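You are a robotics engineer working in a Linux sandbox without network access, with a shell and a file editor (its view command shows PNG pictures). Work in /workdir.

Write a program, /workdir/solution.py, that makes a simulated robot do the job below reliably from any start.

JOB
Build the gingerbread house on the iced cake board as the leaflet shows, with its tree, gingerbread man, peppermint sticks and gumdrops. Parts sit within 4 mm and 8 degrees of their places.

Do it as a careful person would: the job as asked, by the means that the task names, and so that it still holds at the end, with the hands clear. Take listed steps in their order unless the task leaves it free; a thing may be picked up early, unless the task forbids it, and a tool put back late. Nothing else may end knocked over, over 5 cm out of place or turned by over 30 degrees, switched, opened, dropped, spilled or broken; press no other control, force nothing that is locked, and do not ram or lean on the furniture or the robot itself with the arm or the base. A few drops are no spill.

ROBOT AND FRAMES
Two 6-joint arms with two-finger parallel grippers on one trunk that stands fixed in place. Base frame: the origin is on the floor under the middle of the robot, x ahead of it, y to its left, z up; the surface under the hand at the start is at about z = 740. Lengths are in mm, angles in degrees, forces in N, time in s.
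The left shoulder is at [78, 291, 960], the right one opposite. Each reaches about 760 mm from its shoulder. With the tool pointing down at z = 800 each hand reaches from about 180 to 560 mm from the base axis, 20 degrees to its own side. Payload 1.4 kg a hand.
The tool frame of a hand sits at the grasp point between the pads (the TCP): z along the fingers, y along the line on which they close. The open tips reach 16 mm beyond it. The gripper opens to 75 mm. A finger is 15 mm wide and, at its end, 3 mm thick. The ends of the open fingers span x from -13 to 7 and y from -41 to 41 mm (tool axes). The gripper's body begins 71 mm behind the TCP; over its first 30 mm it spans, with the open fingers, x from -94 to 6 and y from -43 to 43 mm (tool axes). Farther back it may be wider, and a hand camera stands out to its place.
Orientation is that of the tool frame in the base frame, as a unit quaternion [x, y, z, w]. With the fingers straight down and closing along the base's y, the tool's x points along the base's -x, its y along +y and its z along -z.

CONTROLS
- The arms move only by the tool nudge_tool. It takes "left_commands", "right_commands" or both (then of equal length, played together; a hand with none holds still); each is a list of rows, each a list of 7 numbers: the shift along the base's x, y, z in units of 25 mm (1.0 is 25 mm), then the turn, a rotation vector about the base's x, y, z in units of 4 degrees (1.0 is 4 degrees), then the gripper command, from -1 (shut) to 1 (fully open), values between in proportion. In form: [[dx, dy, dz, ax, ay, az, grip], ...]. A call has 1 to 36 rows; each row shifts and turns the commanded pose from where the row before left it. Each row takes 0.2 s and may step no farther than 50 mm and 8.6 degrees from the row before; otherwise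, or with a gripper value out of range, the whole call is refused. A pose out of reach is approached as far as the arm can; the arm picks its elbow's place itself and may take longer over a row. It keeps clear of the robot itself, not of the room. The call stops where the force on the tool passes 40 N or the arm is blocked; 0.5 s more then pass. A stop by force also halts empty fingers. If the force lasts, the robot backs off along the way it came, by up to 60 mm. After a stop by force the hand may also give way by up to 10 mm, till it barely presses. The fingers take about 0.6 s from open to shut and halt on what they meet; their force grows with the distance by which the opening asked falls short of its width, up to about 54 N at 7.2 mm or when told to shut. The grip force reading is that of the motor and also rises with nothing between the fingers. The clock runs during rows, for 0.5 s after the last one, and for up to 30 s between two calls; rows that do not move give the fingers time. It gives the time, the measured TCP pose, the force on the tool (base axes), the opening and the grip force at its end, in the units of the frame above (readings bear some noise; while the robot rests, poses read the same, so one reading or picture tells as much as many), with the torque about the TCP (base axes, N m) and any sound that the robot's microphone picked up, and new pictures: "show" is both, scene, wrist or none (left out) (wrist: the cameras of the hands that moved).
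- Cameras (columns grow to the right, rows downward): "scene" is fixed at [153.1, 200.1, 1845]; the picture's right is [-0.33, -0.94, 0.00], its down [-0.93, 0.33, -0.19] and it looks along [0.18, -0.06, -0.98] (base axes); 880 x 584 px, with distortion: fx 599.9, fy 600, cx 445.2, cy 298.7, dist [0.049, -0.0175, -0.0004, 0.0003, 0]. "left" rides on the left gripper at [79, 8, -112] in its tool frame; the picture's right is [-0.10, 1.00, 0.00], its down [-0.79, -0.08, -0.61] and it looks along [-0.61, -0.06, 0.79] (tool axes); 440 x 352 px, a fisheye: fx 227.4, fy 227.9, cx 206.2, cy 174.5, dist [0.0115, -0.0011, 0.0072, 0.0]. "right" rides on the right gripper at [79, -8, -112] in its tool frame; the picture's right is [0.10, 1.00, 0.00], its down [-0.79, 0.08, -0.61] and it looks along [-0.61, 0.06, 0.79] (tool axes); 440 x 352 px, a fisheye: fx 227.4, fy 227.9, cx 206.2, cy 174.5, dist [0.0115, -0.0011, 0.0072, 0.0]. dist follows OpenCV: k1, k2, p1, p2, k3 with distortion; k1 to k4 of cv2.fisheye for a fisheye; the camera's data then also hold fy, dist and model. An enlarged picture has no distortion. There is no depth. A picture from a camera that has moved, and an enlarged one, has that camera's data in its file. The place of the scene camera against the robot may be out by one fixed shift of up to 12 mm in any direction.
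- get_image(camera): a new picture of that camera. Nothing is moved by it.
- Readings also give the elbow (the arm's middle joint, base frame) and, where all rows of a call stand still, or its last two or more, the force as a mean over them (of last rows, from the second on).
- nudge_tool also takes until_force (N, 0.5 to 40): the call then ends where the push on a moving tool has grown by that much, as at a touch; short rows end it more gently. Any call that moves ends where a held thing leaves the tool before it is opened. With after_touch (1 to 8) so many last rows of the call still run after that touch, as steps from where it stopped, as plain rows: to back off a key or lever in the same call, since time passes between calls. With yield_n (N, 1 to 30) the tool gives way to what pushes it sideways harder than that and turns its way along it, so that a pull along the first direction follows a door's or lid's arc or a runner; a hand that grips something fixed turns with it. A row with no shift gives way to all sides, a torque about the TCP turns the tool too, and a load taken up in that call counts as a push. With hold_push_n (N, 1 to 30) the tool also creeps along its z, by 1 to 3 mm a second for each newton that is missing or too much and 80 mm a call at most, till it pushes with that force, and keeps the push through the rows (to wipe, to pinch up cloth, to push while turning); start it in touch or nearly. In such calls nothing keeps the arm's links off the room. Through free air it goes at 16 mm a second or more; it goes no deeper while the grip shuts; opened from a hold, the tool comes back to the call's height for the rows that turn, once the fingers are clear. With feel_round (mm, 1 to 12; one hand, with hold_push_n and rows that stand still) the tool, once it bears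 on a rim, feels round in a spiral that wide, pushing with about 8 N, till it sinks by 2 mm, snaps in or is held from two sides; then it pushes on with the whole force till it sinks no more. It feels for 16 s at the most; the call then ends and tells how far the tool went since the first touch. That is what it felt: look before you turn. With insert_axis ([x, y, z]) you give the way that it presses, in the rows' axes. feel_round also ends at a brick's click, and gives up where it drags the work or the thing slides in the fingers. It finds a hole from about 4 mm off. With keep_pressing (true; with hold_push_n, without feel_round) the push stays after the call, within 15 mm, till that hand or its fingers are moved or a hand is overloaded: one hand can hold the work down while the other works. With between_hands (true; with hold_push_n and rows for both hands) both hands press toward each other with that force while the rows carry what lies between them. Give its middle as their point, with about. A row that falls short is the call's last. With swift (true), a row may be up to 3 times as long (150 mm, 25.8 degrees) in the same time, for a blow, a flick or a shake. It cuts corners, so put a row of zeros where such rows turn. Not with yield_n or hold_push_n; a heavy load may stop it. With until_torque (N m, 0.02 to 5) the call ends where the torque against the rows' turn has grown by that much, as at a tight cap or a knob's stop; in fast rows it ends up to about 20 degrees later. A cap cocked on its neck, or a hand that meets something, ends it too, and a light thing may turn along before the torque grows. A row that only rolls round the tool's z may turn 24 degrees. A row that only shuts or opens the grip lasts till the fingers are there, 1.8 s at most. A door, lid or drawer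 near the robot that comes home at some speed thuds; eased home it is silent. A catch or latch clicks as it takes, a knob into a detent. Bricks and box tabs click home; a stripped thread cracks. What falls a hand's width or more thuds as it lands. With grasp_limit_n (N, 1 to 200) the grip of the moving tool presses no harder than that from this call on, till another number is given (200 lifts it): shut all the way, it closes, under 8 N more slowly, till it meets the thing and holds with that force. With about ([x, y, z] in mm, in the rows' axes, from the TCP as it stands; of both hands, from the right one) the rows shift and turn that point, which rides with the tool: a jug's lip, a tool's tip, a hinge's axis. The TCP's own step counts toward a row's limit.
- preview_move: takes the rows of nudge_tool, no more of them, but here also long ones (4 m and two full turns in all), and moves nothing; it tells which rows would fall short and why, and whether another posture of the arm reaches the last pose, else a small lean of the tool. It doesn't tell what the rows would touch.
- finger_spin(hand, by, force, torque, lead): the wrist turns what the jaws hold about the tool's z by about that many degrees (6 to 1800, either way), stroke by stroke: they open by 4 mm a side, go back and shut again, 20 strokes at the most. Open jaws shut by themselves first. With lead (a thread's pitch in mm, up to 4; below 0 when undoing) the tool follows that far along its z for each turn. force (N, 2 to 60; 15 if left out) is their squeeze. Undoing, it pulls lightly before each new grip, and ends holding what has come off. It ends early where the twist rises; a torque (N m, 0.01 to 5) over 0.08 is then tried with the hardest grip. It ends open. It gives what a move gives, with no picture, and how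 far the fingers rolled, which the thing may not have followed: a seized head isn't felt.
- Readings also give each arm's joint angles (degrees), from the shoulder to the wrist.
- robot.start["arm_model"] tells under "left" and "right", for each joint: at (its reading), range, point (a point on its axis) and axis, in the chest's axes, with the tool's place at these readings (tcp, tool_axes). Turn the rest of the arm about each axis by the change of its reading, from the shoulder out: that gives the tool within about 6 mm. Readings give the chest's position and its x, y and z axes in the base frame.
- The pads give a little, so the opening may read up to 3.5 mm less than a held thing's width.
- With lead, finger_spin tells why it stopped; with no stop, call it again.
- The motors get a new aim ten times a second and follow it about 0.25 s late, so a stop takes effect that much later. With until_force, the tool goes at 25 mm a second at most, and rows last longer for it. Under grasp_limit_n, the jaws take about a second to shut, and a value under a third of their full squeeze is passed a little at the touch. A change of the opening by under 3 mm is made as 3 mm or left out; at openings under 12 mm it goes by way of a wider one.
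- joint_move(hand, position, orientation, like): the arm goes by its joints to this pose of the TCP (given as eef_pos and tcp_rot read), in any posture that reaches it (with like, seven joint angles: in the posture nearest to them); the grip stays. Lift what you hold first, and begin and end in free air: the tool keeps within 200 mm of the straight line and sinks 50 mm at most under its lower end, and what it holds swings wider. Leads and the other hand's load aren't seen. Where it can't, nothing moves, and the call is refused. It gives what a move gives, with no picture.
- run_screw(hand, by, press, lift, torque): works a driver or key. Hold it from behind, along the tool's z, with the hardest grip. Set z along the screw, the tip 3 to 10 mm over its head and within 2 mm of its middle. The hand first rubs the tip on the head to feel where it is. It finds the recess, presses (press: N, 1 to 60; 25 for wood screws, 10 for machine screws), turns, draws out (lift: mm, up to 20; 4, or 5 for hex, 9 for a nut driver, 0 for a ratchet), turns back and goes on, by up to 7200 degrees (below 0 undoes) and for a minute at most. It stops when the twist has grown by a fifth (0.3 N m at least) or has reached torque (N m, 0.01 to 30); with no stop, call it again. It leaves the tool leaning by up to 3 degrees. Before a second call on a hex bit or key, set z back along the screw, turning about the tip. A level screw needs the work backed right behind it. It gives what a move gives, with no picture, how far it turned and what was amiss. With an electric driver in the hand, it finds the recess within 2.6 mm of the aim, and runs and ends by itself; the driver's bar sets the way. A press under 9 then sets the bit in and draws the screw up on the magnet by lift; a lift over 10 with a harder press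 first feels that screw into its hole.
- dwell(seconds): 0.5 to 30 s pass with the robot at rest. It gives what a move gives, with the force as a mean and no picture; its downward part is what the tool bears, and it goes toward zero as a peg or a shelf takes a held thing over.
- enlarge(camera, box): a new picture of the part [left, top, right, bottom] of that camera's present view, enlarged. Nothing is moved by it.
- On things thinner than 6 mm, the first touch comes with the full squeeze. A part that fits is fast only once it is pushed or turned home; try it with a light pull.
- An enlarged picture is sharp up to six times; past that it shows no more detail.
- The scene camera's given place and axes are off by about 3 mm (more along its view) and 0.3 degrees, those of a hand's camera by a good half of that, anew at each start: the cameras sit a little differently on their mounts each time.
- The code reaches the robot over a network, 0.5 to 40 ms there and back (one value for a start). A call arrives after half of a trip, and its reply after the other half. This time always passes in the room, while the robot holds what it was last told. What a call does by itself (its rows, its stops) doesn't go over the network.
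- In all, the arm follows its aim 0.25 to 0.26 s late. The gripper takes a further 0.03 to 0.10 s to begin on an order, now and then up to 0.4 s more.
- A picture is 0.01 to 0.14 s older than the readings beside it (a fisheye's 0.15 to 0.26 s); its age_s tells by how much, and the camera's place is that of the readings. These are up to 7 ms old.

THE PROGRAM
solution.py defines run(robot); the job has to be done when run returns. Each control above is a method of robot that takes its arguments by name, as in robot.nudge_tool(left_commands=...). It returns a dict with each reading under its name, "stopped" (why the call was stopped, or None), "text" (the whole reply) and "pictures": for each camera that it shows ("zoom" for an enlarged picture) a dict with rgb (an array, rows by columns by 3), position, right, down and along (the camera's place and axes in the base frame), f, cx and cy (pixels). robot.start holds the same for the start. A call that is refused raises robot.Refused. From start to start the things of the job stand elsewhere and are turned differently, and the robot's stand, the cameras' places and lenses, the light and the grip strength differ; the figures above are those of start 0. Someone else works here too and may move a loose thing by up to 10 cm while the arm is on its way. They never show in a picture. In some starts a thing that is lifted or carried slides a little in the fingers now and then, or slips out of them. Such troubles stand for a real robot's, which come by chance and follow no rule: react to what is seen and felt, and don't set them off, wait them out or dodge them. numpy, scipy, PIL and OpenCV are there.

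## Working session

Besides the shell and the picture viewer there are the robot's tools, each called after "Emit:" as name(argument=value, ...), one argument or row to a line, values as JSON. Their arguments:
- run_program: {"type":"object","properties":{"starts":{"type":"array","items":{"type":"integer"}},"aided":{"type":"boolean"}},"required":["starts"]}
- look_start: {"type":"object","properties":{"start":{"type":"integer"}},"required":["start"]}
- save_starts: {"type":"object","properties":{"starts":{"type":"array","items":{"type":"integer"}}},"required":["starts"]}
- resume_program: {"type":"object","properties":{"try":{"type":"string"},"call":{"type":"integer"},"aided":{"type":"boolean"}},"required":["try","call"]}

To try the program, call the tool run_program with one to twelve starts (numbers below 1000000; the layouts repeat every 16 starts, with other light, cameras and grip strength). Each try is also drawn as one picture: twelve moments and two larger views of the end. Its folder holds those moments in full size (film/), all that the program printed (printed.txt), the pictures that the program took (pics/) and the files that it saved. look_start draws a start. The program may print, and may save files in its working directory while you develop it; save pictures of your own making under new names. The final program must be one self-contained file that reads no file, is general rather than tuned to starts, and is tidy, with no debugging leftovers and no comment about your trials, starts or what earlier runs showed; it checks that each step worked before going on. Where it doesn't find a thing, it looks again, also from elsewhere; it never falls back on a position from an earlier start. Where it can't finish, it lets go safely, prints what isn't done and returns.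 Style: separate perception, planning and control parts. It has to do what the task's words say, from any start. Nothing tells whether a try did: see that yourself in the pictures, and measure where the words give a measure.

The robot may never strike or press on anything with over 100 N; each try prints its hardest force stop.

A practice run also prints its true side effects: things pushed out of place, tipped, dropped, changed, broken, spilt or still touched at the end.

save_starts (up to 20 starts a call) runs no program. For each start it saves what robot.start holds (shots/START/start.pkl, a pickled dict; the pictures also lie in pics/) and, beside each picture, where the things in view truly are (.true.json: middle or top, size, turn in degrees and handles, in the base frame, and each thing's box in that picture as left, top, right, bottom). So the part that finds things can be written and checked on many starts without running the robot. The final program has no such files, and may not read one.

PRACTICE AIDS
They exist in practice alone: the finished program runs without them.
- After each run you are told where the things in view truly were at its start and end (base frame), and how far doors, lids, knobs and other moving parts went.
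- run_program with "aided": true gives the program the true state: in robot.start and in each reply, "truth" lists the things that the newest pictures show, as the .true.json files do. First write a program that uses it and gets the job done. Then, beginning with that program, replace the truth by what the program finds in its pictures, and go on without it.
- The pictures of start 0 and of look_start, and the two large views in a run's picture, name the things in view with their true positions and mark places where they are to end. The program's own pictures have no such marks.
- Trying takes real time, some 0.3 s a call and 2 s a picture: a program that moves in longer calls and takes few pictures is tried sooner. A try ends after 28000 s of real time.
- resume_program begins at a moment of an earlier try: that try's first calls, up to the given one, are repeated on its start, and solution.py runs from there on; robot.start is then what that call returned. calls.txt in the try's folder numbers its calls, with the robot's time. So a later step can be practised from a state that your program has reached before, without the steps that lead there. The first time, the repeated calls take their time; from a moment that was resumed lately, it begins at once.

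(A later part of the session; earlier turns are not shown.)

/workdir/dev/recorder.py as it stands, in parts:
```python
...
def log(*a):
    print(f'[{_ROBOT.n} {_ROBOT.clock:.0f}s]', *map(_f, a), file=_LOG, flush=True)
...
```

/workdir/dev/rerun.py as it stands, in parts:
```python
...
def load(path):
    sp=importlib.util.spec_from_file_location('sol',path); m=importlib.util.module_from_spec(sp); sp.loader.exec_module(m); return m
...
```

Emit:
run_program(
  starts=[80,82,87,89,55,76,72,78],
  aided=true,
)

```text
start 80: the program ran to its end; ended at 520 s after 374 calls; force stops 0; side effects: ginger stick0 broken; ginger stick1 broken; picture: runs/051_start80/film.png
truly, at the start (base frame, mm): iced cake board middle [421.0, 13.0, 752.0], turned 173.0 degrees; gingerbread wall middle [360.0, 250.0, 779.0], turned -95.0 degrees; doorway gable middle [463.0, 241.0, 801.0], turned -95.0 degrees; tree half middle [487.0, 419.0, 789.0], turned -97.0 degrees; gingerbread roof middle [351.0, -426.0, 752.0], turned -160.0 degrees; gingerbread wall middle [411.0, 246.0, 779.0], turned -95.0 degrees; window gable middle [515.0, 237.0, 801.0], turned -95.0 degrees; tree half middle [539.0, 412.0, 789.0], turned -97.0 degrees; gingerbread roof middle [395.0, -206.0, 752.0], turned 1.0 degrees; gingerbread door cookie middle [384.0, 432.0, 773.0], turned -97.0 degrees; gingerbread man middle [436.0, 426.0, 778.0], turned -97.0 degrees; gingerbread chimney middle [479.0, -453.0, 763.0], turned -34.0 degrees; peppermint stick middle [478.0, -202.0, 775.0], turned -91.0 degrees; peppermint stick middle [478.0, -242.0, 775.0], turned -91.0 degrees; red gumdrop middle [288.0, -185.0, 750.0], turned -28.0 degrees; green gumdrop middle [467.0, -304.0,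 750.0], turned -119.0 degrees
truly, at the end (base frame, mm): iced cake board middle [421.0, 13.0, 752.0], turned 173.0 degrees; gingerbread wall middle [360.0, 250.0, 779.0], turned -95.0 degrees; doorway gable middle [463.0, 241.0, 801.0], turned -95.0 degrees; tree half middle [487.0, 419.0, 789.0], turned -97.0 degrees; gingerbread roof middle [351.0, -426.0, 752.0], turned -160.0 degrees; gingerbread wall middle [411.0, 246.0, 779.0], turned -95.0 degrees; window gable middle [515.0, 237.0, 801.0], turned -95.0 degrees; tree half middle [539.0, 412.0, 789.0], turned -97.0 degrees; gingerbread roof middle [395.0, -206.0, 752.0], turned 1.0 degrees; gingerbread door cookie middle [384.0, 432.0, 773.0], turned -97.0 degrees; gingerbread man middle [436.0, 426.0, 778.0], turned -97.0 degrees; gingerbread chimney middle [479.0, -453.0, 763.0], turned -34.0 degrees; peppermint stick middle [480.0, -201.0, 775.0], turned -93.0 degrees; peppermint stick middle [477.0, -241.0, 775.0], turned -89.0 degrees; red gumdrop middle [288.0, -185.0, 750.0], turned -28.0 degrees; green gumdrop middle [467.0, -304.0, 750.0], turned -119.0 degrees

start 82: the program ran to its end; ended at 551 s after 387 calls; force stops 0; side effects: ginger stick0 broken; ginger stick1 broken; picture: runs/051_start82/film.png
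truly, at the start (base frame, mm): iced cake board middle [460.0, 23.0, 752.0], turned 4.0 degrees; gingerbread wall middle [389.0, 242.0, 779.0], turned -92.0 degrees; doorway gable middle [492.0, 238.0, 801.0], turned -92.0 degrees; tree half middle [513.0, 378.0, 789.0], turned -97.0 degrees; gingerbread roof middle [377.0, -241.0, 752.0], turned -19.0 degrees; gingerbread wall middle [441.0, 240.0, 779.0], turned -92.0 degrees; window gable middle [544.0, 236.0, 801.0], turned -92.0 degrees; tree half middle [564.0, 372.0, 789.0], turned -97.0 degrees; gingerbread roof middle [496.0, -276.0, 752.0], turned -1.0 degrees; gingerbread door cookie middle [409.0, 390.0, 773.0], turned -97.0 degrees; gingerbread man middle [461.0, 384.0, 778.0], turned -97.0 degrees; gingerbread chimney middle [432.0, -455.0, 763.0], turned -170.0 degrees; peppermint stick middle [603.0, -210.0, 775.0], turned -122.0 degrees; peppermint stick middle [582.0, -245.0, 775.0], turned -122.0 degrees; red gumdrop middle [583.0, -318.0, 750.0], turned -6.0 degrees; green gumdrop middle [449.0, -126.0, 750.0], turned 146.0 degrees
truly, at the end (base frame, mm): iced cake board middle [460.0, 23.0, 752.0], turned 4.0 degrees; gingerbread wall middle [389.0, 242.0, 779.0], turned -92.0 degrees; doorway gable middle [492.0, 238.0, 801.0], turned -92.0 degrees; tree half middle [513.0, 378.0, 789.0], turned -97.0 degrees; gingerbread roof middle [377.0, -241.0, 752.0], turned -19.0 degrees; gingerbread wall middle [441.0, 240.0, 779.0], turned -92.0 degrees; window gable middle [544.0, 236.0, 801.0], turned -92.0 degrees; tree half middle [564.0, 372.0, 789.0], turned -97.0 degrees; gingerbread roof middle [496.0, -276.0, 752.0], turned -1.0 degrees; gingerbread door cookie middle [409.0, 390.0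, 773.0], turned -97.0 degrees; gingerbread man middle [461.0, 384.0, 778.0], turned -97.0 degrees; gingerbread chimney middle [432.0, -455.0, 763.0], turned -170.0 degrees; peppermint stick middle [614.0, -211.0, 775.0], turned -119.0 degrees; peppermint stick middle [595.0, -247.0, 775.0], turned -126.0 degrees; red gumdrop middle [583.0, -318.0, 750.0], turned -6.0 degrees; green gumdrop middle [449.0, -126.0, 750.0], turned 146.0 degrees

start 87: the program ran to its end; ended at 534 s after 374 calls; force stops 0; side effects: ginger stick0 broken; ginger stick1 broken; picture: runs/051_start87/film.png
truly, at the start (base frame, mm): iced cake board middle [498.0, -6.0, 752.0], turned -86.0 degrees; gingerbread wall middle [378.0, 252.0, 779.0], turned -91.0 degrees; doorway gable middle [482.0, 251.0, 801.0], turned -91.0 degrees; tree half middle [542.0, 425.0, 789.0], turned -90.0 degrees; gingerbread roof middle [397.0, -452.0, 752.0], turned -179.0 degrees; gingerbread wall middle [430.0, 251.0, 779.0], turned -91.0 degrees; window gable middle [534.0, 250.0, 801.0], turned -91.0 degrees; tree half middle [594.0, 425.0, 789.0], turned -90.0 degrees; gingerbread roof middle [451.0, -231.0, 752.0], turned 1.0 degrees; gingerbread door cookie middle [438.0, 424.0, 773.0], turned -90.0 degrees; gingerbread man middle [490.0, 424.0, 778.0], turned -90.0 degrees; gingerbread chimney middle [591.0, -425.0, 763.0], turned -7.0 degrees; peppermint stick middle [544.0, -187.0, 775.0], turned -102.0 degrees; peppermint stick middle [535.0, -226.0, 775.0], turned -102.0 degrees; red gumdrop middle [630.0, -324.0, 750.0], turned -72.0 degrees; green gumdrop middle [606.0, -222.0, 750.0], turned 71.0 degrees
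truly, at the end (base frame, mm): iced cake board middle [498.0, -6.0, 752.0], turned -86.0 degrees; gingerbread wall middle [378.0, 252.0, 779.0], turned -91.0 degrees; doorway gable middle [482.0, 251.0, 801.0], turned -91.0 degrees; tree half middle [542.0, 425.0, 789.0], turned -90.0 degrees; gingerbread roof middle [397.0, -452.0, 752.0], turned -179.0 degrees; gingerbread wall middle [430.0, 251.0, 779.0], turned -91.0 degrees; window gable middle [534.0, 250.0, 801.0], turned -91.0 degrees; tree half middle [594.0, 425.0, 789.0], turned -90.0 degrees; gingerbread roof middle [451.0, -231.0, 752.0], turned 1.0 degrees; gingerbread door cookie middle [438.0, 424.0, 773.0], turned -90.0 degrees; gingerbread man middle [490.0, 424.0, 778.0], turned -90.0 degrees; gingerbread chimney middle [591.0, -425.0, 763.0], turned -7.0 degrees; peppermint stick middle [545.0, -185.0, 775.0], turned -100.0 degrees; peppermint stick middle [538.0, -224.0, 775.0], turned -103.0 degrees; red gumdrop middle [630.0, -324.0, 750.0], turned -72.0 degrees; green gumdrop middle [606.0, -222.0, 750.0], turned 71.0 degrees

start 89: the program ran to its end; ended at 565 s after 389 calls; force stops 0; side effects: ginger stick0 broken; ginger stick1 broken; picture: runs/051_start89/film.png
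truly, at the start (base frame, mm): iced cake board middle [415.0, -12.0, 752.0], turned -3.0 degrees; gingerbread wall middle [314.0, 256.0, 779.0], turned -90.0 degrees; doorway gable middle [418.0, 255.0, 801.0], turned -90.0 degrees; tree half middle [411.0, 423.0, 789.0], turned -96.0 degrees; gingerbread roof middle [310.0, -224.0, 752.0], turned -8.0 degrees; gingerbread wall middle [366.0, 255.0, 779.0], turned -90.0 degrees; window gable middle [470.0, 255.0, 801.0], turned -90.0 degrees; tree half middle [463.0, 418.0, 789.0], turned -96.0 degrees; gingerbread roof middle [424.0, -212.0, 752.0], turned 3.0 degrees; gingerbread door cookie middle [308.0, 433.0, 773.0], turned -96.0 degrees; gingerbread man middle [360.0, 428.0, 778.0], turned -96.0 degrees; gingerbread chimney middle [517.0, -424.0, 763.0], turned -160.0 degrees; peppermint stick middle [580.0, -261.0, 775.0], turned -85.0 degrees; peppermint stick middle [583.0, -301.0, 775.0], turned -85.0 degrees; red gumdrop middle [464.0, -402.0, 750.0], turned -82.0 degrees; green gumdrop middle [503.0, -224.0, 750.0], turned 8.0 degrees
truly, at the end (base frame, mm): iced cake board middle [415.0, -12.0, 752.0], turned -3.0 degrees; gingerbread wall middle [314.0, 256.0, 779.0], turned -90.0 degrees; doorway gable middle [418.0, 255.0, 801.0], turned -90.0 degrees; tree half middle [411.0, 423.0, 789.0], turned -96.0 degrees; gingerbread roof middle [310.0, -224.0, 752.0], turned -8.0 degrees; gingerbread wall middle [366.0, 255.0, 779.0], turned -90.0 degrees; window gable middle [470.0, 255.0, 801.0], turned -90.0 degrees; tree half middle [463.0, 418.0, 789.0], turned -96.0 degrees; gingerbread roof middle [424.0, -212.0, 752.0], turned 3.0 degrees; gingerbread door cookie middle [308.0, 433.0,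 773.0], turned -96.0 degrees; gingerbread man middle [360.0, 428.0, 778.0], turned -96.0 degrees; gingerbread chimney middle [517.0, -424.0, 763.0], turned -160.0 degrees; peppermint stick middle [572.0, -268.0, 770.0], turned -90.0 degrees; peppermint stick middle [590.0, -302.0, 775.0], turned -96.0 degrees; red gumdrop middle [464.0, -402.0, 750.0], turned -82.0 degrees; green gumdrop middle [503.0, -224.0, 750.0], turned 8.0 degrees

start 55: the program ran to its end; ended at 529 s after 375 calls; force stops 0; side effects: ginger stick0 broken; ginger stick1 broken; picture: runs/051_start55/film.png
truly, at the start (base frame, mm): iced cake board middle [498.0, -6.0, 752.0], turned -86.0 degrees; gingerbread wall middle [378.0, 252.0, 779.0], turned -91.0 degrees; doorway gable middle [482.0, 251.0, 801.0], turned -91.0 degrees; tree half middle [542.0, 425.0, 789.0], turned -90.0 degrees; gingerbread roof middle [397.0, -452.0, 752.0], turned -179.0 degrees; gingerbread wall middle [430.0, 251.0, 779.0], turned -91.0 degrees; window gable middle [534.0, 250.0, 801.0], turned -91.0 degrees; tree half middle [594.0, 425.0, 789.0], turned -90.0 degrees; gingerbread roof middle [451.0, -231.0, 752.0], turned 1.0 degrees; gingerbread door cookie middle [438.0, 424.0, 773.0], turned -90.0 degrees; gingerbread man middle [490.0, 424.0, 778.0], turned -90.0 degrees; gingerbread chimney middle [591.0, -425.0, 763.0], turned -7.0 degrees; peppermint stick middle [544.0, -187.0, 775.0], turned -102.0 degrees; peppermint stick middle [535.0, -226.0, 775.0], turned -102.0 degrees; red gumdrop middle [630.0, -324.0, 750.0], turned -72.0 degrees; green gumdrop middle [606.0, -222.0, 750.0], turned 71.0 degrees
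truly, at the end (base frame, mm): iced cake board middle [498.0, -6.0, 752.0], turned -86.0 degrees; gingerbread wall middle [378.0, 252.0, 779.0], turned -91.0 degrees; doorway gable middle [482.0, 251.0, 801.0], turned -91.0 degrees; tree half middle [542.0, 425.0, 789.0], turned -90.0 degrees; gingerbread roof middle [397.0, -452.0, 752.0], turned -179.0 degrees; gingerbread wall middle [430.0, 251.0, 779.0], turned -91.0 degrees; window gable middle [534.0, 250.0, 801.0], turned -91.0 degrees; tree half middle [594.0, 425.0, 789.0], turned -90.0 degrees; gingerbread roof middle [451.0, -231.0, 752.0], turned 1.0 degrees; gingerbread door cookie middle [438.0, 424.0, 773.0], turned -90.0 degrees; gingerbread man middle [490.0, 424.0, 778.0], turned -90.0 degrees; gingerbread chimney middle [591.0, -425.0, 763.0], turned -7.0 degrees; peppermint stick middle [545.0, -184.0, 775.0], turned -98.0 degrees; peppermint stick middle [537.0, -223.0, 775.0], turned -102.0 degrees; red gumdrop middle [630.0, -324.0, 750.0], turned -72.0 degrees; green gumdrop middle [606.0, -222.0, 750.0], turned 71.0 degrees

start 76: the program ran to its end; ended at 268 s after 174 calls; force stops 0; side effects: ginger stick0 is still touched; picture: runs/051_start76/film.png
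truly, at the start (base frame, mm): iced cake board middle [509.0, -12.0, 752.0], turned -88.0 degrees; gingerbread wall middle [369.0, 243.0, 779.0], turned -96.0 degrees; doorway gable middle [473.0, 231.0, 801.0], turned -96.0 degrees; tree half middle [481.0, 415.0, 789.0], turned -78.0 degrees; gingerbread roof middle [362.0, -255.0, 752.0], turned 10.0 degrees; gingerbread wall middle [421.0, 237.0, 779.0], turned -96.0 degrees; window gable middle [524.0, 226.0, 801.0], turned -96.0 degrees; tree half middle [532.0, 426.0, 789.0], turned -78.0 degrees; gingerbread roof middle [521.0, -241.0, 752.0], turned 0.0 degrees; gingerbread door cookie middle [379.0, 394.0, 773.0], turned -78.0 degrees; gingerbread man middle [430.0, 405.0, 778.0], turned -78.0 degrees; gingerbread chimney middle [570.0, -416.0, 763.0], turned 87.0 degrees; peppermint stick middle [616.0, -217.0, 775.0], turned -71.0 degrees; peppermint stick middle [629.0, -255.0, 775.0], turned -71.0 degrees; red gumdrop middle [390.0, -381.0, 750.0], turned -85.0 degrees; green gumdrop middle [467.0, -387.0, 750.0], turned 79.0 degrees
truly, at the end (base frame, mm): iced cake board middle [509.0, -12.0, 752.0], turned -88.0 degrees; gingerbread wall middle [369.0, 243.0, 779.0], turned -96.0 degrees; doorway gable middle [473.0, 231.0, 801.0], turned -96.0 degrees; tree half middle [481.0, 415.0, 789.0], turned -78.0 degrees; gingerbread roof middle [362.0, -255.0, 752.0], turned 10.0 degrees; gingerbread wall middle [421.0, 237.0, 779.0], turned -96.0 degrees; window gable middle [524.0, 226.0, 801.0], turned -96.0 degrees; tree half middle [532.0, 426.0, 789.0], turned -78.0 degrees; gingerbread roof middle [521.0, -241.0, 752.0], turned 0.0 degrees; gingerbread door cookie middle [379.0, 394.0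, 773.0], turned -78.0 degrees; gingerbread man middle [430.0, 405.0, 778.0], turned -78.0 degrees; gingerbread chimney middle [570.0, -416.0, 763.0], turned 87.0 degrees; peppermint stick middle [617.0, -217.0, 775.0], turned -76.0 degrees; peppermint stick middle [629.0, -255.0, 775.0], turned -71.0 degrees; yellow gumdrop middle [446.0, -189.0, 750.0], turned 104.0 degrees; candy holder middle [623.0, -236.0, 748.0], turned -71.0 degrees
CRASH <run_path>.Stopped: stopped in row 1 (right hand): the held thing left the tool; the commanded pose is now the measured one

start 72: the program ran to its end; ended at 210 s after 126 calls; force stops 0; side effects: ginger stick1 is still touched; picture: runs/051_start72/film.png
truly, at the start (base frame, mm): iced cake board middle [475.0, 57.0, 752.0], turned -83.0 degrees; gingerbread wall middle [289.0, 300.0, 779.0], turned -88.0 degrees; doorway gable middle [393.0, 304.0, 801.0], turned -88.0 degrees; tree half middle [453.0, 462.0, 789.0], turned -81.0 degrees; gingerbread roof middle [334.0, -385.0, 752.0], turned -74.0 degrees; gingerbread wall middle [341.0, 302.0, 779.0], turned -88.0 degrees; window gable middle [445.0, 306.0, 801.0], turned -88.0 degrees; tree half middle [504.0, 470.0, 789.0], turned -81.0 degrees; gingerbread roof middle [361.0, -184.0, 752.0], turned -25.0 degrees; gingerbread door cookie middle [350.0, 445.0, 773.0], turned -81.0 degrees; gingerbread man middle [402.0, 453.0, 778.0], turned -81.0 degrees; gingerbread chimney middle [494.0, -429.0, 763.0], turned 134.0 degrees; peppermint stick middle [487.0, -195.0, 775.0], turned -98.0 degrees; peppermint stick middle [482.0, -235.0, 775.0], turned -98.0 degrees; red gumdrop middle [470.0, -301.0, 750.0], turned 57.0 degrees;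 green gumdrop middle [553.0, -253.0, 750.0], turned -32.0 degrees
truly, at the end (base frame, mm): iced cake board middle [475.0, 57.0, 752.0], turned -83.0 degrees; gingerbread wall middle [289.0, 300.0, 779.0], turned -88.0 degrees; doorway gable middle [393.0, 304.0, 801.0], turned -88.0 degrees; tree half middle [453.0, 462.0, 789.0], turned -81.0 degrees; gingerbread roof middle [334.0, -385.0, 752.0], turned -74.0 degrees; gingerbread wall middle [341.0, 302.0, 779.0], turned -88.0 degrees; window gable middle [445.0, 306.0, 801.0], turned -88.0 degrees; tree half middle [504.0, 470.0, 789.0], turned -81.0 degrees; gingerbread roof middle [361.0, -184.0, 752.0], turned -25.0 degrees; gingerbread door cookie middle [350.0, 445.0, 773.0], turned -81.0 degrees; gingerbread man middle [402.0, 453.0, 778.0], turned -81.0 degrees; gingerbread chimney middle [494.0, -429.0, 763.0], turned 134.0 degrees; peppermint stick middle [487.0, -195.0, 775.0], turned -98.0 degrees; peppermint stick middle [482.0, -234.0, 775.0], turned -100.0 degrees; red gumdrop middle [470.0, -301.0, 750.0], turned 57.0 degrees; green gumdrop middle [553.0, -253.0, 750.0], turned -32.0 degrees
CRASH <run_path>.Stopped: stopped in row 1 (right hand): the held thing left the tool; the commanded pose is now the measured one

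start 78: the program ran to its end; ended at 393 s after 255 calls; force stops 0; side effects: ginger stick1 broken; ginger stick1 is still touched; picture: runs/051_start78/film.png
truly, at the start (base frame, mm): iced cake board middle [479.0, 54.0, 752.0], turned -98.0 degrees; gingerbread wall middle [307.0, 290.0, 779.0], turned -90.0 degrees; doorway gable middle [411.0, 290.0, 801.0], turned -90.0 degrees; tree half middle [437.0, 478.0, 789.0], turned -88.0 degrees; gingerbread roof middle [326.0, -285.0, 752.0], turned -7.0 degrees; gingerbread wall middle [359.0, 290.0, 779.0], turned -90.0 degrees; window gable middle [463.0, 290.0, 801.0], turned -90.0 degrees; tree half middle [489.0, 480.0, 789.0], turned -88.0 degrees; gingerbread roof middle [468.0, -183.0, 752.0], turned 6.0 degrees; gingerbread door cookie middle [333.0, 475.0, 773.0], turned -88.0 degrees; gingerbread man middle [385.0, 476.0, 778.0], turned -88.0 degrees; gingerbread chimney middle [429.0, -335.0, 763.0], turned 54.0 degrees; peppermint stick middle [580.0, -168.0, 775.0], turned -105.0 degrees; peppermint stick middle [570.0, -207.0, 775.0], turned -105.0 degrees; red gumdrop middle [374.0, -151.0, 750.0], turned 134.0 degrees; green gumdrop middle [303.0, -167.0, 750.0], turned 35.0 degrees
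truly, at the end (base frame, mm): iced cake board middle [479.0, 54.0, 752.0], turned -98.0 degrees; gingerbread wall middle [307.0, 290.0, 779.0], turned -90.0 degrees; doorway gable middle [411.0, 290.0, 801.0], turned -90.0 degrees; tree half middle [437.0, 478.0, 789.0], turned -88.0 degrees; gingerbread roof middle [326.0, -285.0, 752.0], turned -7.0 degrees; gingerbread wall middle [359.0, 290.0, 779.0], turned -90.0 degrees; window gable middle [463.0, 290.0, 801.0], turned -90.0 degrees; tree half middle [489.0, 480.0, 789.0], turned -88.0 degrees; gingerbread roof middle [468.0, -183.0, 752.0], turned 6.0 degrees; gingerbread door cookie middle [333.0, 475.0, 773.0], turned -88.0 degrees; gingerbread man middle [385.0, 476.0, 778.0], turned -88.0 degrees; gingerbread chimney middle [429.0, -335.0, 763.0], turned 54.0 degrees; peppermint stick middle [581.0, -168.0, 775.0], turned -104.0 degrees; peppermint stick middle [572.0, -205.0, 775.0], turned -106.0 degrees; red gumdrop middle [374.0, -151.0, 750.0], turned 134.0 degrees; green gumdrop middle [303.0, -167.0, 750.0], turned 35.0 degrees
CRASH <run_path>.Stopped: stopped in row 1 (right hand): the held thing left the tool; the commanded pose is now the measured one
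```

```bash
cd /workdir/dev; cat > /tmp/a.py <<'E'
import glob,numpy as np
R=[]
for f in sorted(glob.glob('/workdir/runs/051_*/log.txt')):
    for l in open(f):
        w=l.split()
        if len(w)>3 and w[2]=='G': R.append((f.split('/')[3][-2:],w[3],*map(float,w[4:])))
import pickle; pickle.dump(R,open('/tmp/G.pkl','wb'))
print(len(R))
# run tag start g0 ask limit rows gap F dt
for tag in 'AC':
  for L in (3,6,8,9,10,12):
    for rows in (1,3):
        S=[r for r in R if r[1]==tag and r[5]==L and r[6]==rows]
        if S:
            F=np.array([r[8] for r in S]); print(tag,L,rows,len(S),'pct',np.percentile(F,[0,25,50,75,90,100]).round(0),'>30:',(F>30).sum())
for ask in (9,8.4,7.5,6.5):
  for L in (10,20,200):
        S=[r for r in R if r[1]=='B' and r[5]==L and r[4]==ask]
        if S: print('B',ask,L,len(S),sorted(round(r[8]) for r in S))
E
./py /tmp/a.py
```

```text
802
A 3 1 43 pct [ 2.  5.  7. 27. 52. 58.] >30: 10
A 3 3 23 pct [ 2.  6.  7.  7.  8. 24.] >30: 0
A 6 1 44 pct [ 4.  8.  9. 12. 41. 56.] >30: 6
A 6 3 31 pct [ 4.  8.  9. 10. 10. 27.] >30: 0
A 8 1 54 pct [ 5.  9. 10. 11. 23. 58.] >30: 4
A 8 3 24 pct [ 5.  9. 11. 12. 21. 35.] >30: 1
A 9 1 58 pct [ 6. 12. 12. 14. 21. 56.] >30: 3
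A 9 3 20 pct [ 6. 11. 12. 13. 15. 40.] >30: 1
A 10 1 52 pct [ 6.  9. 13. 14. 28. 59.] >30: 5
A 10 3 27 pct [ 6. 13. 14. 14. 23. 32.] >30: 1
A 12 1 62 pct [ 7. 13. 14. 15. 21. 56.] >30: 4
A 12 3 22 pct [10. 13. 14. 14. 15. 36.] >30: 1
C 10 1 120 pct [ 7. 12. 13. 19. 33. 59.] >30: 14
B 9 10 25 [0, 0, 0, 0, 0, 0, 0, 0, 0, 0, 0, 0, 0, 0, 0, 0, 0, 0, 0, 0, 0, 0, 0, 1, 2]
B 9 20 26 [0, 0, 0, 0, 0, 0, 0, 0, 0, 0, 0, 0, 0, 0, 0, 0, 0, 0, 0, 0, 0, 0, 0, 0, 0, 20]
B 9 200 14 [0, 0, 0, 0, 0, 0, 0, 0, 0, 0, 0, 0, 0, 0]
B 8.4 10 14 [0, 0, 0, 0, 0, 0, 0, 0, 0, 0, 0, 3, 4, 5]
B 8.4 20 18 [0, 0, 0, 0, 0, 0, 0, 0, 0, 0, 0, 0, 0, 0, 0, 0, 0, 2]
B 8.4 200 11 [0, 0, 0, 0, 0, 0, 0, 0, 0, 0, 0]
B 7.5 10 20 [0, 0, 0, 0, 0, 0, 0, 0, 0, 0, 0, 0, 0, 0, 0, 0, 0, 3, 8, 17]
B 7.5 20 14 [0, 0, 0, 0, 0, 0, 0, 0, 0, 0, 0, 0, 1, 6]
B 7.5 200 18 [0, 0, 0, 0, 0, 0, 0, 0, 0, 0, 0, 0, 0, 0, 0, 1, 3, 4]
B 6.5 10 19 [0, 0, 0, 0, 0, 0, 0, 0, 0, 0, 0, 3, 3, 9, 9, 10, 10, 11, 38]
B 6.5 20 20 [0, 0, 0, 0, 0, 0, 0, 0, 0, 0, 0, 0, 0, 0, 0, 0, 4, 4, 35, 44]
B 6.5 200 23 [0, 0, 0, 0, 0, 0, 0, 0, 0, 0, 0, 0, 0, 0, 1, 1, 2, 5, 5, 7, 36, 40, 44]
```

```bash
cd /workdir/dev; cat > /tmp/a.py <<'E'
import pickle,numpy as np
R=pickle.load(open('/tmp/G.pkl','rb'))
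for run in ('80','87','82'):
    print(run)
    for r in [r for r in R if r[0]==run][:110]: print(f"{r[1]} {r[2]:.1f}>{r[3]:.1f} a{r[4]:.1f} L{r[5]:.0f} r{r[6]:.0f} = {r[7]:.1f}/{r[8]:.0f} {r[9]:.1f}s",end=' | ')
    print()
E
./py /tmp/a.py
```

```text
80
A 12.9>12.5 a0.0 L8 r3 = 7.7/24 1.3s | A 14.7>14.7 a0.0 L6 r3 = 6.6/9 2.1s | B 16.4>16.7 a9.0 L10 r1 = 10.4/0 1.7s | A 20.5>20.4 a0.0 L9 r3 = 6.4/12 2.4s | A 13.5>13.4 a0.0 L10 r1 = 6.3/12 1.6s | B 18.1>18.3 a6.5 L200 r1 = 5.7/40 1.1s | A 14.6>14.6 a0.0 L8 r3 = 6.6/7 1.6s | A 18.4>18.6 a0.0 L8 r1 = 6.4/10 2.0s | B 19.0>19.5 a9.0 L20 r1 = 10.5/0 1.1s | A 15.4>15.5 a0.0 L8 r3 = 6.4/9 1.7s | A 16.2>16.5 a0.0 L10 r1 = 6.6/8 1.3s | B 14.1>13.6 a7.5 L10 r1 = 9.2/0 0.9s | A 13.2>13.2 a0.0 L10 r1 = 6.4/13 1.7s | A 18.2>18.3 a0.0 L8 r1 = 6.4/10 2.0s | B 18.8>18.5 a7.5 L200 r1 = 7.1/1 0.9s | A 17.3>17.1 a0.0 L8 r1 = 6.4/10 1.8s | A 14.6>14.4 a0.0 L3 r3 = 6.0/6 2.0s | B 14.2>14.0 a6.5 L10 r1 = 5.7/10 1.0s | A 13.8>13.9 a0.0 L6 r1 = 6.0/7 1.6s | A 12.8>13.0 a0.0 L12 r1 = 5.6/14 1.6s | B 15.2>15.5 a9.0 L20 r1 = 9.2/0 0.7s | A 15.6>15.3 a0.0 L12 r3 = 5.7/13 1.7s | A 18.1>17.6 a0.0 L9 r1 = 5.7/12 2.0s | B 17.2>16.8 a9.0 L10 r1 = 10.9/0 0.9s | A 13.2>13.9 a0.0 L3 r1 = 4.9/54 1.1s | A 14.2>14.8 a0.0 L10 r1 = 5.5/13 1.6s | B 20.6>20.4 a9.0 L10 r1 = 9.4/0 1.6s | A 19.5>19.5 a0.0 L10 r1 = 5.3/14 2.0s | A 18.1>18.3 a0.0 L3 r1 = 5.6/5 2.0s | B 19.4>19.7 a8.4 L10 r1 = 10.6/0 1.1s | A 12.8>13.6 a0.0 L8 r1 = 5.6/7 1.6s | A 17.9>17.6 a0.0 L6 r1 = 5.5/10 1.8s | B 20.5>20.4 a8.4 L200 r1 = 9.0/0 0.7s | A 13.1>13.0 a0.0 L12 r1 = 5.6/8 1.1s | A 18.1>18.6 a0.0 L9 r1 = 5.5/11 2.0s | B 20.0>20.4 a6.5 L200 r1 = 6.9/0 1.0s | A 13.1>12.9 a0.0 L12 r1 = 5.5/13 1.6s | A 14.9>15.4 a0.0 L12 r3 = 5.3/14 1.7s | B 20.2>20.3 a9.0 L20 r1 = 14.6/0 1.3s | A 20.8>20.4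 a0.0 L9 r1 = 5.5/11 2.2s | A 20.9>20.4 a0.0 L6 r3 = 5.7/5 1.9s | B 15.7>15.8 a8.4 L200 r1 = 7.6/0 0.9s | A 15.9>15.5 a0.0 L6 r1 = 5.6/7 1.6s | A 19.0>18.6 a0.0 L9 r1 = 5.5/11 1.8s | B 19.2>19.5 a6.5 L200 r1 = 6.9/0 0.9s | A 13.2>12.9 a0.0 L10 r1 = 5.5/13 1.6s | A 17.2>17.4 a0.0 L8 r1 = 5.5/9 2.1s | B 14.9>15.5 a6.5 L200 r1 = 7.1/0 1.1s | A 15.4>15.1 a0.0 L10 r1 = 5.5/13 1.8s | A 20.2>20.4 a0.0 L10 r3 = 5.5/14 2.1s | B 20.1>20.4 a8.4 L20 r1 = 11.5/0 1.1s | A 19.4>19.5 a0.0 L10 r1 = 5.3/14 2.0s | A 16.5>16.2 a0.0 L3 r3 = 5.7/6 1.5s | B 15.8>15.7 a6.5 L10 r1 = 6.6/0 1.6s | A 20.8>20.6 a0.0 L12 r1 = 5.3/13 2.1s | A 18.9>19.3 a0.0 L9 r3 = 5.3/12 1.9s | B 14.0>14.3 a7.5 L10 r1 = 6.7/0 0.9s | A 16.9>16.7 a0.0 L12 r1 = 5.3/13 2.0s | A 15.2>15.3 a0.0 L6 r3 = 5.5/9 2.2s | B 20.7>20.4 a7.5 L20 r1 = 6.9/0 1.2s | A 16.0>16.0 a0.0 L9 r3 = 5.3/13 1.8s | A 12.9>13.3 a0.0 L8 r3 = 5.5/8 1.5s | B 15.3>15.5 a8.4 L10 r1 = 9.0/0 0.9s | A 17.8>18.1 a0.0 L6 r3 = 5.5/10 2.4s | A 18.9>18.5 a0.0 L3 r3 = 5.6/6 2.4s | B 17.8>17.6 a9.0 L20 r1 = 11.8/0 0.9s | A 14.3>14.8 a0.0 L6 r3 = 5.5/10 1.7s | A 17.6>17.4 a0.0 L8 r1 = 5.5/10 1.8s | B 13.1>13.4 a7.5 L200 r1 = 6.9/0 0.7s | A 18.5>18.9 a0.0 L8 r3 = 5.5/8 2.4s | A 16.1>16.5 a0.0 L8 r1 = 5.5/8 1.8s | B 16.1>16.5 a9.0 L200 r1 = 9.1/0 0.9s | A 19.0>19.0 a0.0 L3 r1 = 5.6/7 2.1s | A 16.6>16.7 a0.0 L12 r3 = 5.3/14 1.7s | B 12.8>12.3 a9.0 L10 r1 = 8.5/0 1.2s | A 20.7>20.4 a0.0 L12 r1 = 5.3/14 2.2s | A 14.5>14.3 a0.0 L8 r1 = 5.5/9 1.8s | B 18.4>18.3 a8.4 L20 r1 = 9.0/0 1.5s | A 19.4>18.9 a0.0 L8 r1 = 5.5/8 2.1s | A 20.9>20.4 a0.0 L6 r1 = 5.5/10 2.0s | B 16.5>16.4 a6.5 L200 r1 = 6.9/0 0.7s | A 17.6>17.9 a0.0 L12 r1 = 5.3/14 1.8s | A 18.2>18.3 a0.0 L9 r1 = 5.3/13 2.0s | B 16.5>16.2 a7.5 L200 r1 = 6.7/0 0.7s | A 18.7>18.8 a0.0 L6 r1 = 4.8/54 1.3s | A 18.1>17.6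 a0.0 L10 r1 = 5.0/14 2.0s | B 15.8>16.1 a9.0 L20 r1 = 8.3/0 1.1s | A 13.3>13.2 a0.0 L12 r1 = 5.0/14 1.6s | A 19.1>19.0 a0.0 L10 r1 = 5.5/6 1.5s | B 20.2>20.4 a7.5 L20 r1 = 7.0/0 1.2s | A 16.8>16.9 a0.0 L6 r1 = 5.5/8 1.3s | A 12.7>12.5 a0.0 L8 r1 = 4.8/53 0.9s | B 16.3>16.7 a9.0 L10 r1 = 10.6/0 1.6s | A 19.8>19.7 a0.0 L12 r1 = 5.0/15 2.0s | A 14.9>15.1 a0.0 L6 r3 = 5.3/8 1.7s | B 18.2>18.3 a6.5 L10 r1 = 7.7/0 1.3s | A 16.1>15.7 a0.0 L12 r3 = 5.0/14 2.3s | A 19.7>20.2 a0.0 L10 r1 = 5.0/14 2.0s | B 20.4>20.2 a6.5 L200 r1 = 6.2/0 0.9s | A 20.9>21.1 a0.0 L8 r3 = 5.3/10 2.6s | A 20.1>20.3 a0.0 L10 r3 = 5.0/14 2.4s | B 20.1>20.2 a9.0 L20 r1 = 11.1/0 1.1s | A 20.1>20.2 a0.0 L12 r1 = 5.0/14 2.0s | A 20.7>21.1 a0.0 L6 r1 = 5.2/10 2.2s | B 20.2>20.3 a6.5 L10 r1 = 6.4/0 1.3s | A 18.4>18.3 a0.0 L3 r1 = 5.5/7 2.0s | A 20.4>20.4 a0.0 L8 r3 = 5.2/10 2.0s | B 18.7>19.2 a6.5 L20 r1 = 10.2/0 1.1s | A 19.3>19.2 a0.0 L8 r1 = 5.3/8 2.0s | A 16.2>16.2 a0.0 L6 r3 = 5.3/8 1.7s | 
87
A 14.3>14.5 a0.0 L3 r1 = 6.9/39 1.0s | A 13.9>13.8 a0.0 L12 r1 = 6.9/7 0.9s | B 17.4>16.8 a9.0 L10 r1 = 14.0/0 1.1s | A 14.1>14.0 a0.0 L8 r1 = 5.5/52 1.1s | A 15.9>15.4 a0.0 L10 r3 = 5.5/11 2.0s | B 13.0>12.7 a6.5 L10 r1 = 6.9/0 1.5s | A 17.8>17.9 a0.0 L6 r3 = 5.8/9 2.4s | A 19.8>19.8 a0.0 L12 r3 = 5.3/13 2.4s | B 18.4>18.4 a6.5 L200 r1 = 6.7/0 0.9s | A 20.2>20.7 a0.0 L6 r3 = 5.3/9 2.4s | A 18.0>18.4 a0.0 L8 r1 = 5.3/11 2.0s | B 16.1>16.1 a6.5 L10 r1 = 6.2/3 1.0s | A 19.0>19.3 a0.0 L9 r1 = 5.3/12 2.0s | A 16.2>16.1 a0.0 L8 r3 = 5.3/12 2.2s | B 12.9>13.1 a7.5 L10 r1 = 8.5/0 0.9s | A 13.9>13.3 a0.0 L12 r3 = 5.1/13 1.5s | A 16.4>16.1 a0.0 L12 r1 = 4.8/13 1.8s | B 18.0>17.9 a6.5 L10 r1 = 7.6/0 1.1s | A 19.8>19.8 a0.0 L10 r3 = 4.8/14 2.5s | A 19.9>19.8 a0.0 L9 r1 = 4.8/11 2.0s | B 15.3>15.0 a9.0 L10 r1 = 7.8/0 0.9s | A 19.5>19.8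 a0.0 L9 r1 = 4.8/11 2.0s | A 20.4>20.0 a0.0 L10 r1 = 4.8/15 2.0s | B 17.6>17.7 a7.5 L20 r1 = 10.3/0 1.0s | A 16.9>17.2 a0.0 L9 r3 = 4.8/11 1.9s | A 15.3>15.0 a0.0 L6 r1 = 4.8/9 1.8s | B 20.4>20.0 a6.5 L200 r1 = 6.0/0 0.9s | A 15.5>15.9 a0.0 L12 r3 = 4.8/10 1.5s | A 17.8>17.9 a0.0 L6 r1 = 4.8/10 2.0s | B 14.2>13.8 a9.0 L20 r1 = 9.9/0 0.7s | A 18.4>18.9 a0.0 L8 r1 = 4.8/12 2.0s | A 20.3>20.0 a0.0 L3 r3 = 5.1/6 2.5s | B 17.1>17.0 a9.0 L10 r1 = 9.2/0 1.6s | A 20.0>20.2 a0.0 L8 r1 = 4.6/12 2.3s | A 18.8>18.6 a0.0 L3 r1 = 5.1/6 2.0s | B 14.6>15.0 a9.0 L10 r1 = 11.0/0 1.7s | A 19.6>20.0 a0.0 L6 r1 = 5.1/6 1.5s | A 14.4>14.0 a0.0 L8 r3 = 5.1/5 1.6s | B 13.6>14.0 a9.0 L20 r1 = 10.1/0 0.9s | A 16.1>16.1 a0.0 L8 r1 = 4.6/12 1.8s | A 19.1>18.6 a0.0 L12 r1 = 4.6/13 1.5s | B 16.1>15.6 a9.0 L10 r1 = 9.2/0 0.7s | A 19.8>20.2 a0.0 L3 r3 = 4.8/7 2.5s | A 20.5>20.9 a0.0 L8 r3 = 4.8/12 2.7s | B 13.1>12.9 a8.4 L20 r1 = 9.4/0 0.7s | A 14.5>14.5 a0.0 L6 r1 = 4.8/9 1.8s | A 19.5>19.8 a0.0 L9 r1 = 4.8/8 1.6s | B 20.4>20.9 a6.5 L10 r1 = 8.1/0 1.3s | A 16.9>17.0 a0.0 L12 r1 = 4.6/13 2.2s | A 20.1>19.6 a0.0 L10 r1 = 4.6/14 2.1s | B 13.9>13.6 a7.5 L10 r1 = 6.7/0 1.5s | A 16.0>15.6 a0.0 L9 r3 = 4.6/10 1.5s | A 15.3>15.6 a0.0 L12 r1 = 4.8/9 1.3s | B 18.1>17.7 a9.0 L200 r1 = 9.4/0 0.9s | A 16.6>16.6 a0.0 L3 r3 = 4.8/7 2.2s | A 16.1>15.9 a0.0 L10 r1 = 4.8/8 1.3s | B 17.2>16.8 a7.5 L20 r1 = 13.3/0 1.3s | A 16.9>17.5 a0.0 L8 r3 = 4.6/12 1.9s | A 19.7>19.6 a0.0 L8 r3 = 4.6/11 1.9s | B 19.0>18.6 a9.0 L10 r1 = 9.2/0 1.0s | A 19.2>19.3 a0.0 L12 r3 = 4.6/13 1.9s | A 18.0>17.7 a0.0 L9 r1 = 4.6/13 2.0s | B 19.2>19.6 a6.5 L20 r1 = 7.1/0 1.4s | A 20.1>20.2 a0.0 L9 r1 = 4.6/11 2.1s | A 13.5>13.6 a0.0 L10 r1 = 4.4/14 1.7s | B 20.4>20.5 a8.4 L20 r1 = 9.0/0 1.3s | A 17.6>17.9 a0.0 L9 r3 = 4.6/13 2.1s | A 19.7>19.6 a0.0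 L3 r1 = 4.8/5 2.0s | B 17.6>17.7 a6.5 L200 r1 = 5.8/0 0.9s | A 15.7>15.6 a0.0 L10 r1 = 4.6/10 1.1s | A 18.6>18.6 a0.0 L12 r1 = 4.6/13 1.5s | B 15.3>15.6 a8.4 L200 r1 = 9.2/0 0.9s | A 20.8>21.2 a0.0 L6 r3 = 4.8/8 2.4s | A 20.1>19.8 a0.0 L3 r1 = 3.9/52 1.5s | B 12.6>12.9 a8.4 L20 r1 = 9.7/0 0.9s | A 17.2>17.7 a0.0 L6 r1 = 4.6/10 2.0s | A 15.8>15.6 a0.0 L9 r1 = 4.6/13 1.8s | B 16.2>16.6 a6.5 L10 r1 = 6.2/0 1.4s | A 19.5>19.3 a0.0 L9 r1 = 4.6/11 2.0s | A 18.0>17.7 a0.0 L9 r1 = 4.6/12 2.1s | B 15.1>15.6 a7.5 L200 r1 = 7.1/0 0.7s | A 18.0>18.2 a0.0 L10 r1 = 3.9/52 1.5s | A 13.2>13.8 a0.0 L3 r3 = 4.6/6 2.3s | B 20.6>20.7 a9.0 L200 r1 = 9.4/0 0.9s | A 14.1>14.5 a0.0 L9 r1 = 4.6/13 1.8s | A 15.8>15.4 a0.0 L12 r1 = 4.6/14 1.1s | B 16.2>16.6 a7.5 L200 r1 = 6.9/0 0.9s | A 16.7>16.8 a0.0 L10 r1 = 4.4/13 2.1s | A 13.9>14.5 a0.0 L6 r3 = 4.6/10 1.7s | B 17.8>17.7 a7.5 L10 r1 = 7.4/0 1.1s | A 14.2>14.3 a0.0 L8 r3 = 4.6/11 1.7s | A 13.1>13.6 a0.0 L6 r1 = 3.9/52 1.1s | B 17.5>17.7 a9.0 L20 r1 = 9.7/0 0.9s | A 12.7>12.7 a0.0 L8 r1 = 4.6/11 1.1s | A 14.3>14.5 a0.0 L3 r1 = 4.6/5 1.8s | B 16.9>16.8 a9.0 L10 r1 = 10.8/0 0.9s | A 20.7>20.7 a0.0 L3 r3 = 4.8/7 2.7s | A 14.2>14.7 a0.0 L6 r1 = 4.6/9 1.8s | B 13.3>13.8 a9.0 L10 r1 = 9.2/0 0.9s | A 14.7>14.3 a0.0 L12 r1 = 4.6/13 1.6s | A 15.5>15.4 a0.0 L3 r3 = 4.6/7 2.3s | B 20.3>20.7 a7.5 L10 r1 = 7.6/0 1.3s | A 18.3>18.4 a0.0 L9 r1 = 4.6/13 2.0s | A 17.1>17.5 a0.0 L10 r3 = 4.4/13 2.2s | B 17.7>17.5 a8.4 L10 r1 = 6.9/0 0.9s | A 13.7>13.8 a0.0 L8 r1 = 4.8/7 1.1s | A 17.4>17.7 a0.0 L3 r1 = 4.6/7 2.0s | B 15.5>15.6 a6.5 L20 r1 = 7.6/0 1.1s | A 19.5>19.6 a0.0 L10 r1 = 4.4/14 1.5s | A 20.9>20.5 a0.0 L10 r1 = 4.6/14 2.2s | 
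82
A 12.9>12.9 a0.0 L8 r1 = 9.1/7 0.9s | A 17.9>18.1 a0.0 L9 r3 = 6.2/40 1.9s | B 17.3>17.2 a9.0 L10 r1 = 11.2/0 0.9s | A 15.7>15.2 a0.0 L10 r1 = 6.0/43 1.2s | A 14.7>15.0 a0.0 L8 r3 = 6.0/35 1.6s | B 20.4>20.1 a8.4 L10 r1 = 7.0/5 1.2s | A 17.7>18.0 a0.0 L12 r1 = 6.0/34 1.4s | A 18.2>18.1 a0.0 L12 r1 = 6.0/32 1.4s | B 17.1>17.1 a9.0 L200 r1 = 8.2/0 1.0s | A 14.5>14.2 a0.0 L12 r1 = 6.6/13 1.2s | A 18.5>18.6 a0.0 L3 r1 = 6.0/42 1.6s | B 18.2>18.0 a7.5 L200 r1 = 8.0/0 1.0s | A 17.3>17.1 a0.0 L12 r3 = 6.3/14 1.8s | A 19.8>19.2 a0.0 L9 r1 = 6.4/12 2.1s | B 18.0>18.4 a6.5 L200 r1 = 5.7/44 1.2s | A 18.9>18.7 a0.0 L12 r1 = 6.2/19 1.4s | A 15.2>15.2 a0.0 L3 r1 = 6.9/4 1.2s | B 16.3>15.9 a6.5 L200 r1 = 6.8/5 1.0s | A 14.6>14.8 a0.0 L6 r3 = 6.7/7 1.6s | A 17.3>17.7 a0.0 L12 r1 = 6.3/15 1.9s | B 20.1>20.4 a9.0 L10 r1 = 7.0/2 1.3s | A 16.3>15.9 a0.0 L6 r3 = 6.5/10 2.2s | A 14.2>14.5 a0.0 L12 r1 = 6.3/16 1.7s | B 14.9>15.3 a8.4 L20 r1 = 8.6/0 1.0s | A 18.9>18.6 a0.0 L9 r1 = 6.4/14 2.2s | A 19.3>19.4 a0.0 L3 r1 = 6.7/8 2.0s | B 17.9>17.7 a8.4 L10 r1 = 7.3/0 1.1s | A 12.7>12.3 a0.0 L6 r1 = 6.6/10 1.6s | A 14.0>13.6 a0.0 L3 r1 = 6.0/23 1.1s | B 18.6>19.1 a9.0 L20 r1 = 10.1/0 1.2s | A 13.2>13.1 a0.0 L8 r1 = 6.5/10 1.6s | A 18.6>18.5 a0.0 L9 r1 = 6.4/14 2.1s | B 16.4>16.4 a9.0 L20 r1 = 10.4/0 1.0s | A 12.7>13.4 a0.0 L6 r3 = 6.0/27 1.6s | A 17.1>17.1 a0.0 L12 r1 = 6.2/15 1.9s | B 15.1>15.2 a6.5 L10 r1 = 6.9/3 1.2s | A 21.0>20.9 a0.0 L8 r1 = 6.4/11 2.1s | A 14.0>14.4 a0.0 L6 r1 = 6.4/9 1.1s | B 17.1>17.4 a6.5 L20 r1 = 5.6/44 1.1s | A 19.9>19.6 a0.0 L10 r1 = 6.5/9 1.7s | A 20.6>20.5 a0.0 L12 r3 = 6.2/15 2.4s | B 15.6>16.2 a9.0 L10 r1 = 8.4/0 1.0s | A 17.5>17.4 a0.0 L10 r1 = 6.3/13 1.9s | A 18.3>18.3 a0.0 L3 r1 = 6.9/2 1.7s | B 17.3>16.9 a6.5 L200 r1 = 6.7/5 0.9s | A 18.1>17.7 a0.0 L3 r3 = 6.6/8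 1.7s | A 17.7>17.6 a0.0 L6 r1 = 6.5/8 1.3s | B 14.2>14.5 a6.5 L20 r1 = 7.3/0 1.9s | A 16.9>17.3 a0.0 L3 r1 = 6.0/7 1.9s | A 14.2>14.2 a0.0 L3 r1 = 5.3/58 1.1s | B 14.9>15.0 a6.5 L200 r1 = 6.3/1 0.9s | A 20.9>21.3 a0.0 L9 r1 = 5.5/13 2.2s | A 19.3>19.5 a0.0 L6 r1 = 5.7/8 2.0s | B 20.4>20.7 a6.5 L20 r1 = 7.5/0 1.3s | A 20.3>20.5 a0.0 L9 r1 = 5.5/13 2.3s | A 21.0>20.5 a0.0 L8 r1 = 5.9/5 1.5s | B 18.1>17.9 a7.5 L200 r1 = 7.9/0 0.9s | A 16.3>15.9 a0.0 L12 r1 = 5.6/12 1.4s | A 15.6>15.6 a0.0 L6 r1 = 5.6/10 1.9s | B 17.3>17.6 a7.5 L20 r1 = 7.3/0 1.2s | A 13.5>13.3 a0.0 L6 r3 = 5.9/4 1.6s | A 16.4>15.9 a0.0 L6 r1 = 5.6/9 1.9s | B 14.1>13.6 a9.0 L200 r1 = 9.2/0 1.0s | A 13.3>13.2 a0.0 L3 r1 = 5.7/8 1.7s | A 18.6>18.7 a0.0 L6 r3 = 5.6/10 2.5s | B 16.4>16.6 a8.4 L20 r1 = 7.8/0 1.0s | A 16.8>16.8 a0.0 L10 r3 = 5.4/14 1.8s | A 18.2>18.4 a0.0 L10 r1 = 5.0/58 1.4s | B 14.8>14.6 a6.5 L200 r1 = 7.3/0 1.0s | A 13.7>13.3 a0.0 L6 r1 = 5.4/9 1.6s | A 19.3>19.4 a0.0 L6 r3 = 5.6/4 1.7s | B 13.1>12.7 a9.0 L200 r1 = 9.3/0 0.7s | A 15.9>16.3 a0.0 L6 r1 = 5.4/9 1.8s | A 13.2>13.4 a0.0 L9 r1 = 5.2/13 1.6s | B 18.4>18.1 a6.5 L10 r1 = 6.5/0 1.3s | A 12.7>12.5 a0.0 L6 r1 = 5.4/8 1.6s | A 15.9>15.4 a0.0 L8 r1 = 5.3/10 1.9s | B 20.4>20.4 a9.0 L20 r1 = 11.4/0 1.2s | A 17.5>17.4 a0.0 L10 r3 = 5.2/12 1.9s | A 16.4>16.2 a0.0 L10 r1 = 5.6/6 1.4s | B 13.9>13.6 a6.5 L20 r1 = 5.7/4 1.1s | A 17.9>17.7 a0.0 L9 r3 = 5.2/13 2.4s | A 14.8>15.2 a0.0 L9 r1 = 5.2/14 1.9s | B 19.6>19.2 a9.0 L10 r1 = 8.4/0 1.2s | A 18.1>18.4 a0.0 L9 r1 = 5.2/13 2.1s | A 18.9>19.2 a0.0 L3 r1 = 5.5/7 2.1s | B 13.2>13.5 a9.0 L20 r1 = 10.4/0 1.5s | A 17.3>17.5 a0.0 L8 r3 = 5.3/11 2.0s | A 13.6>13.3 a0.0 L8 r3 = 5.4/8 1.6s | B 15.1>15.4 a9.0 L200 r1 = 8.8/0 0.8s | A 15.2>14.8 a0.0 L8 r1 = 5.3/11 1.9s | A 15.3>15.3 a0.0 L12 r3 = 5.1/15 1.8s |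 B 17.7>18.1 a8.4 L200 r1 = 8.2/0 1.0s | A 18.6>18.3 a0.0 L10 r1 = 4.6/59 1.4s | A 20.1>20.4 a0.0 L8 r3 = 5.2/10 2.5s | B 17.7>17.2 a6.5 L20 r1 = 6.4/0 1.2s | A 19.1>19.4 a0.0 L3 r3 = 5.4/6 2.0s | A 15.1>15.4 a0.0 L8 r1 = 4.4/58 1.2s | B 13.9>14.3 a8.4 L20 r1 = 9.2/0 1.0s | A 19.6>19.2 a0.0 L9 r1 = 5.0/14 1.9s | A 14.1>14.0 a0.0 L6 r3 = 5.2/8 1.5s | B 13.6>13.2 a7.5 L10 r1 = 8.5/0 0.9s | A 13.6>13.5 a0.0 L8 r3 = 5.0/10 2.4s | A 14.9>15.0 a0.0 L6 r3 = 5.0/11 2.2s | B 16.5>15.9 a9.0 L200 r1 = 8.0/0 0.9s | A 13.4>13.0 a0.0 L10 r3 = 5.0/14 2.0s | A 20.7>20.9 a0.0 L3 r3 = 5.2/8 2.1s | B 17.3>17.2 a6.5 L20 r1 = 6.3/0 1.3s | A 19.8>19.2 a0.0 L9 r1 = 4.7/19 1.6s | A 14.5>14.7 a0.0 L8 r1 = 5.0/11 1.9s | 
```

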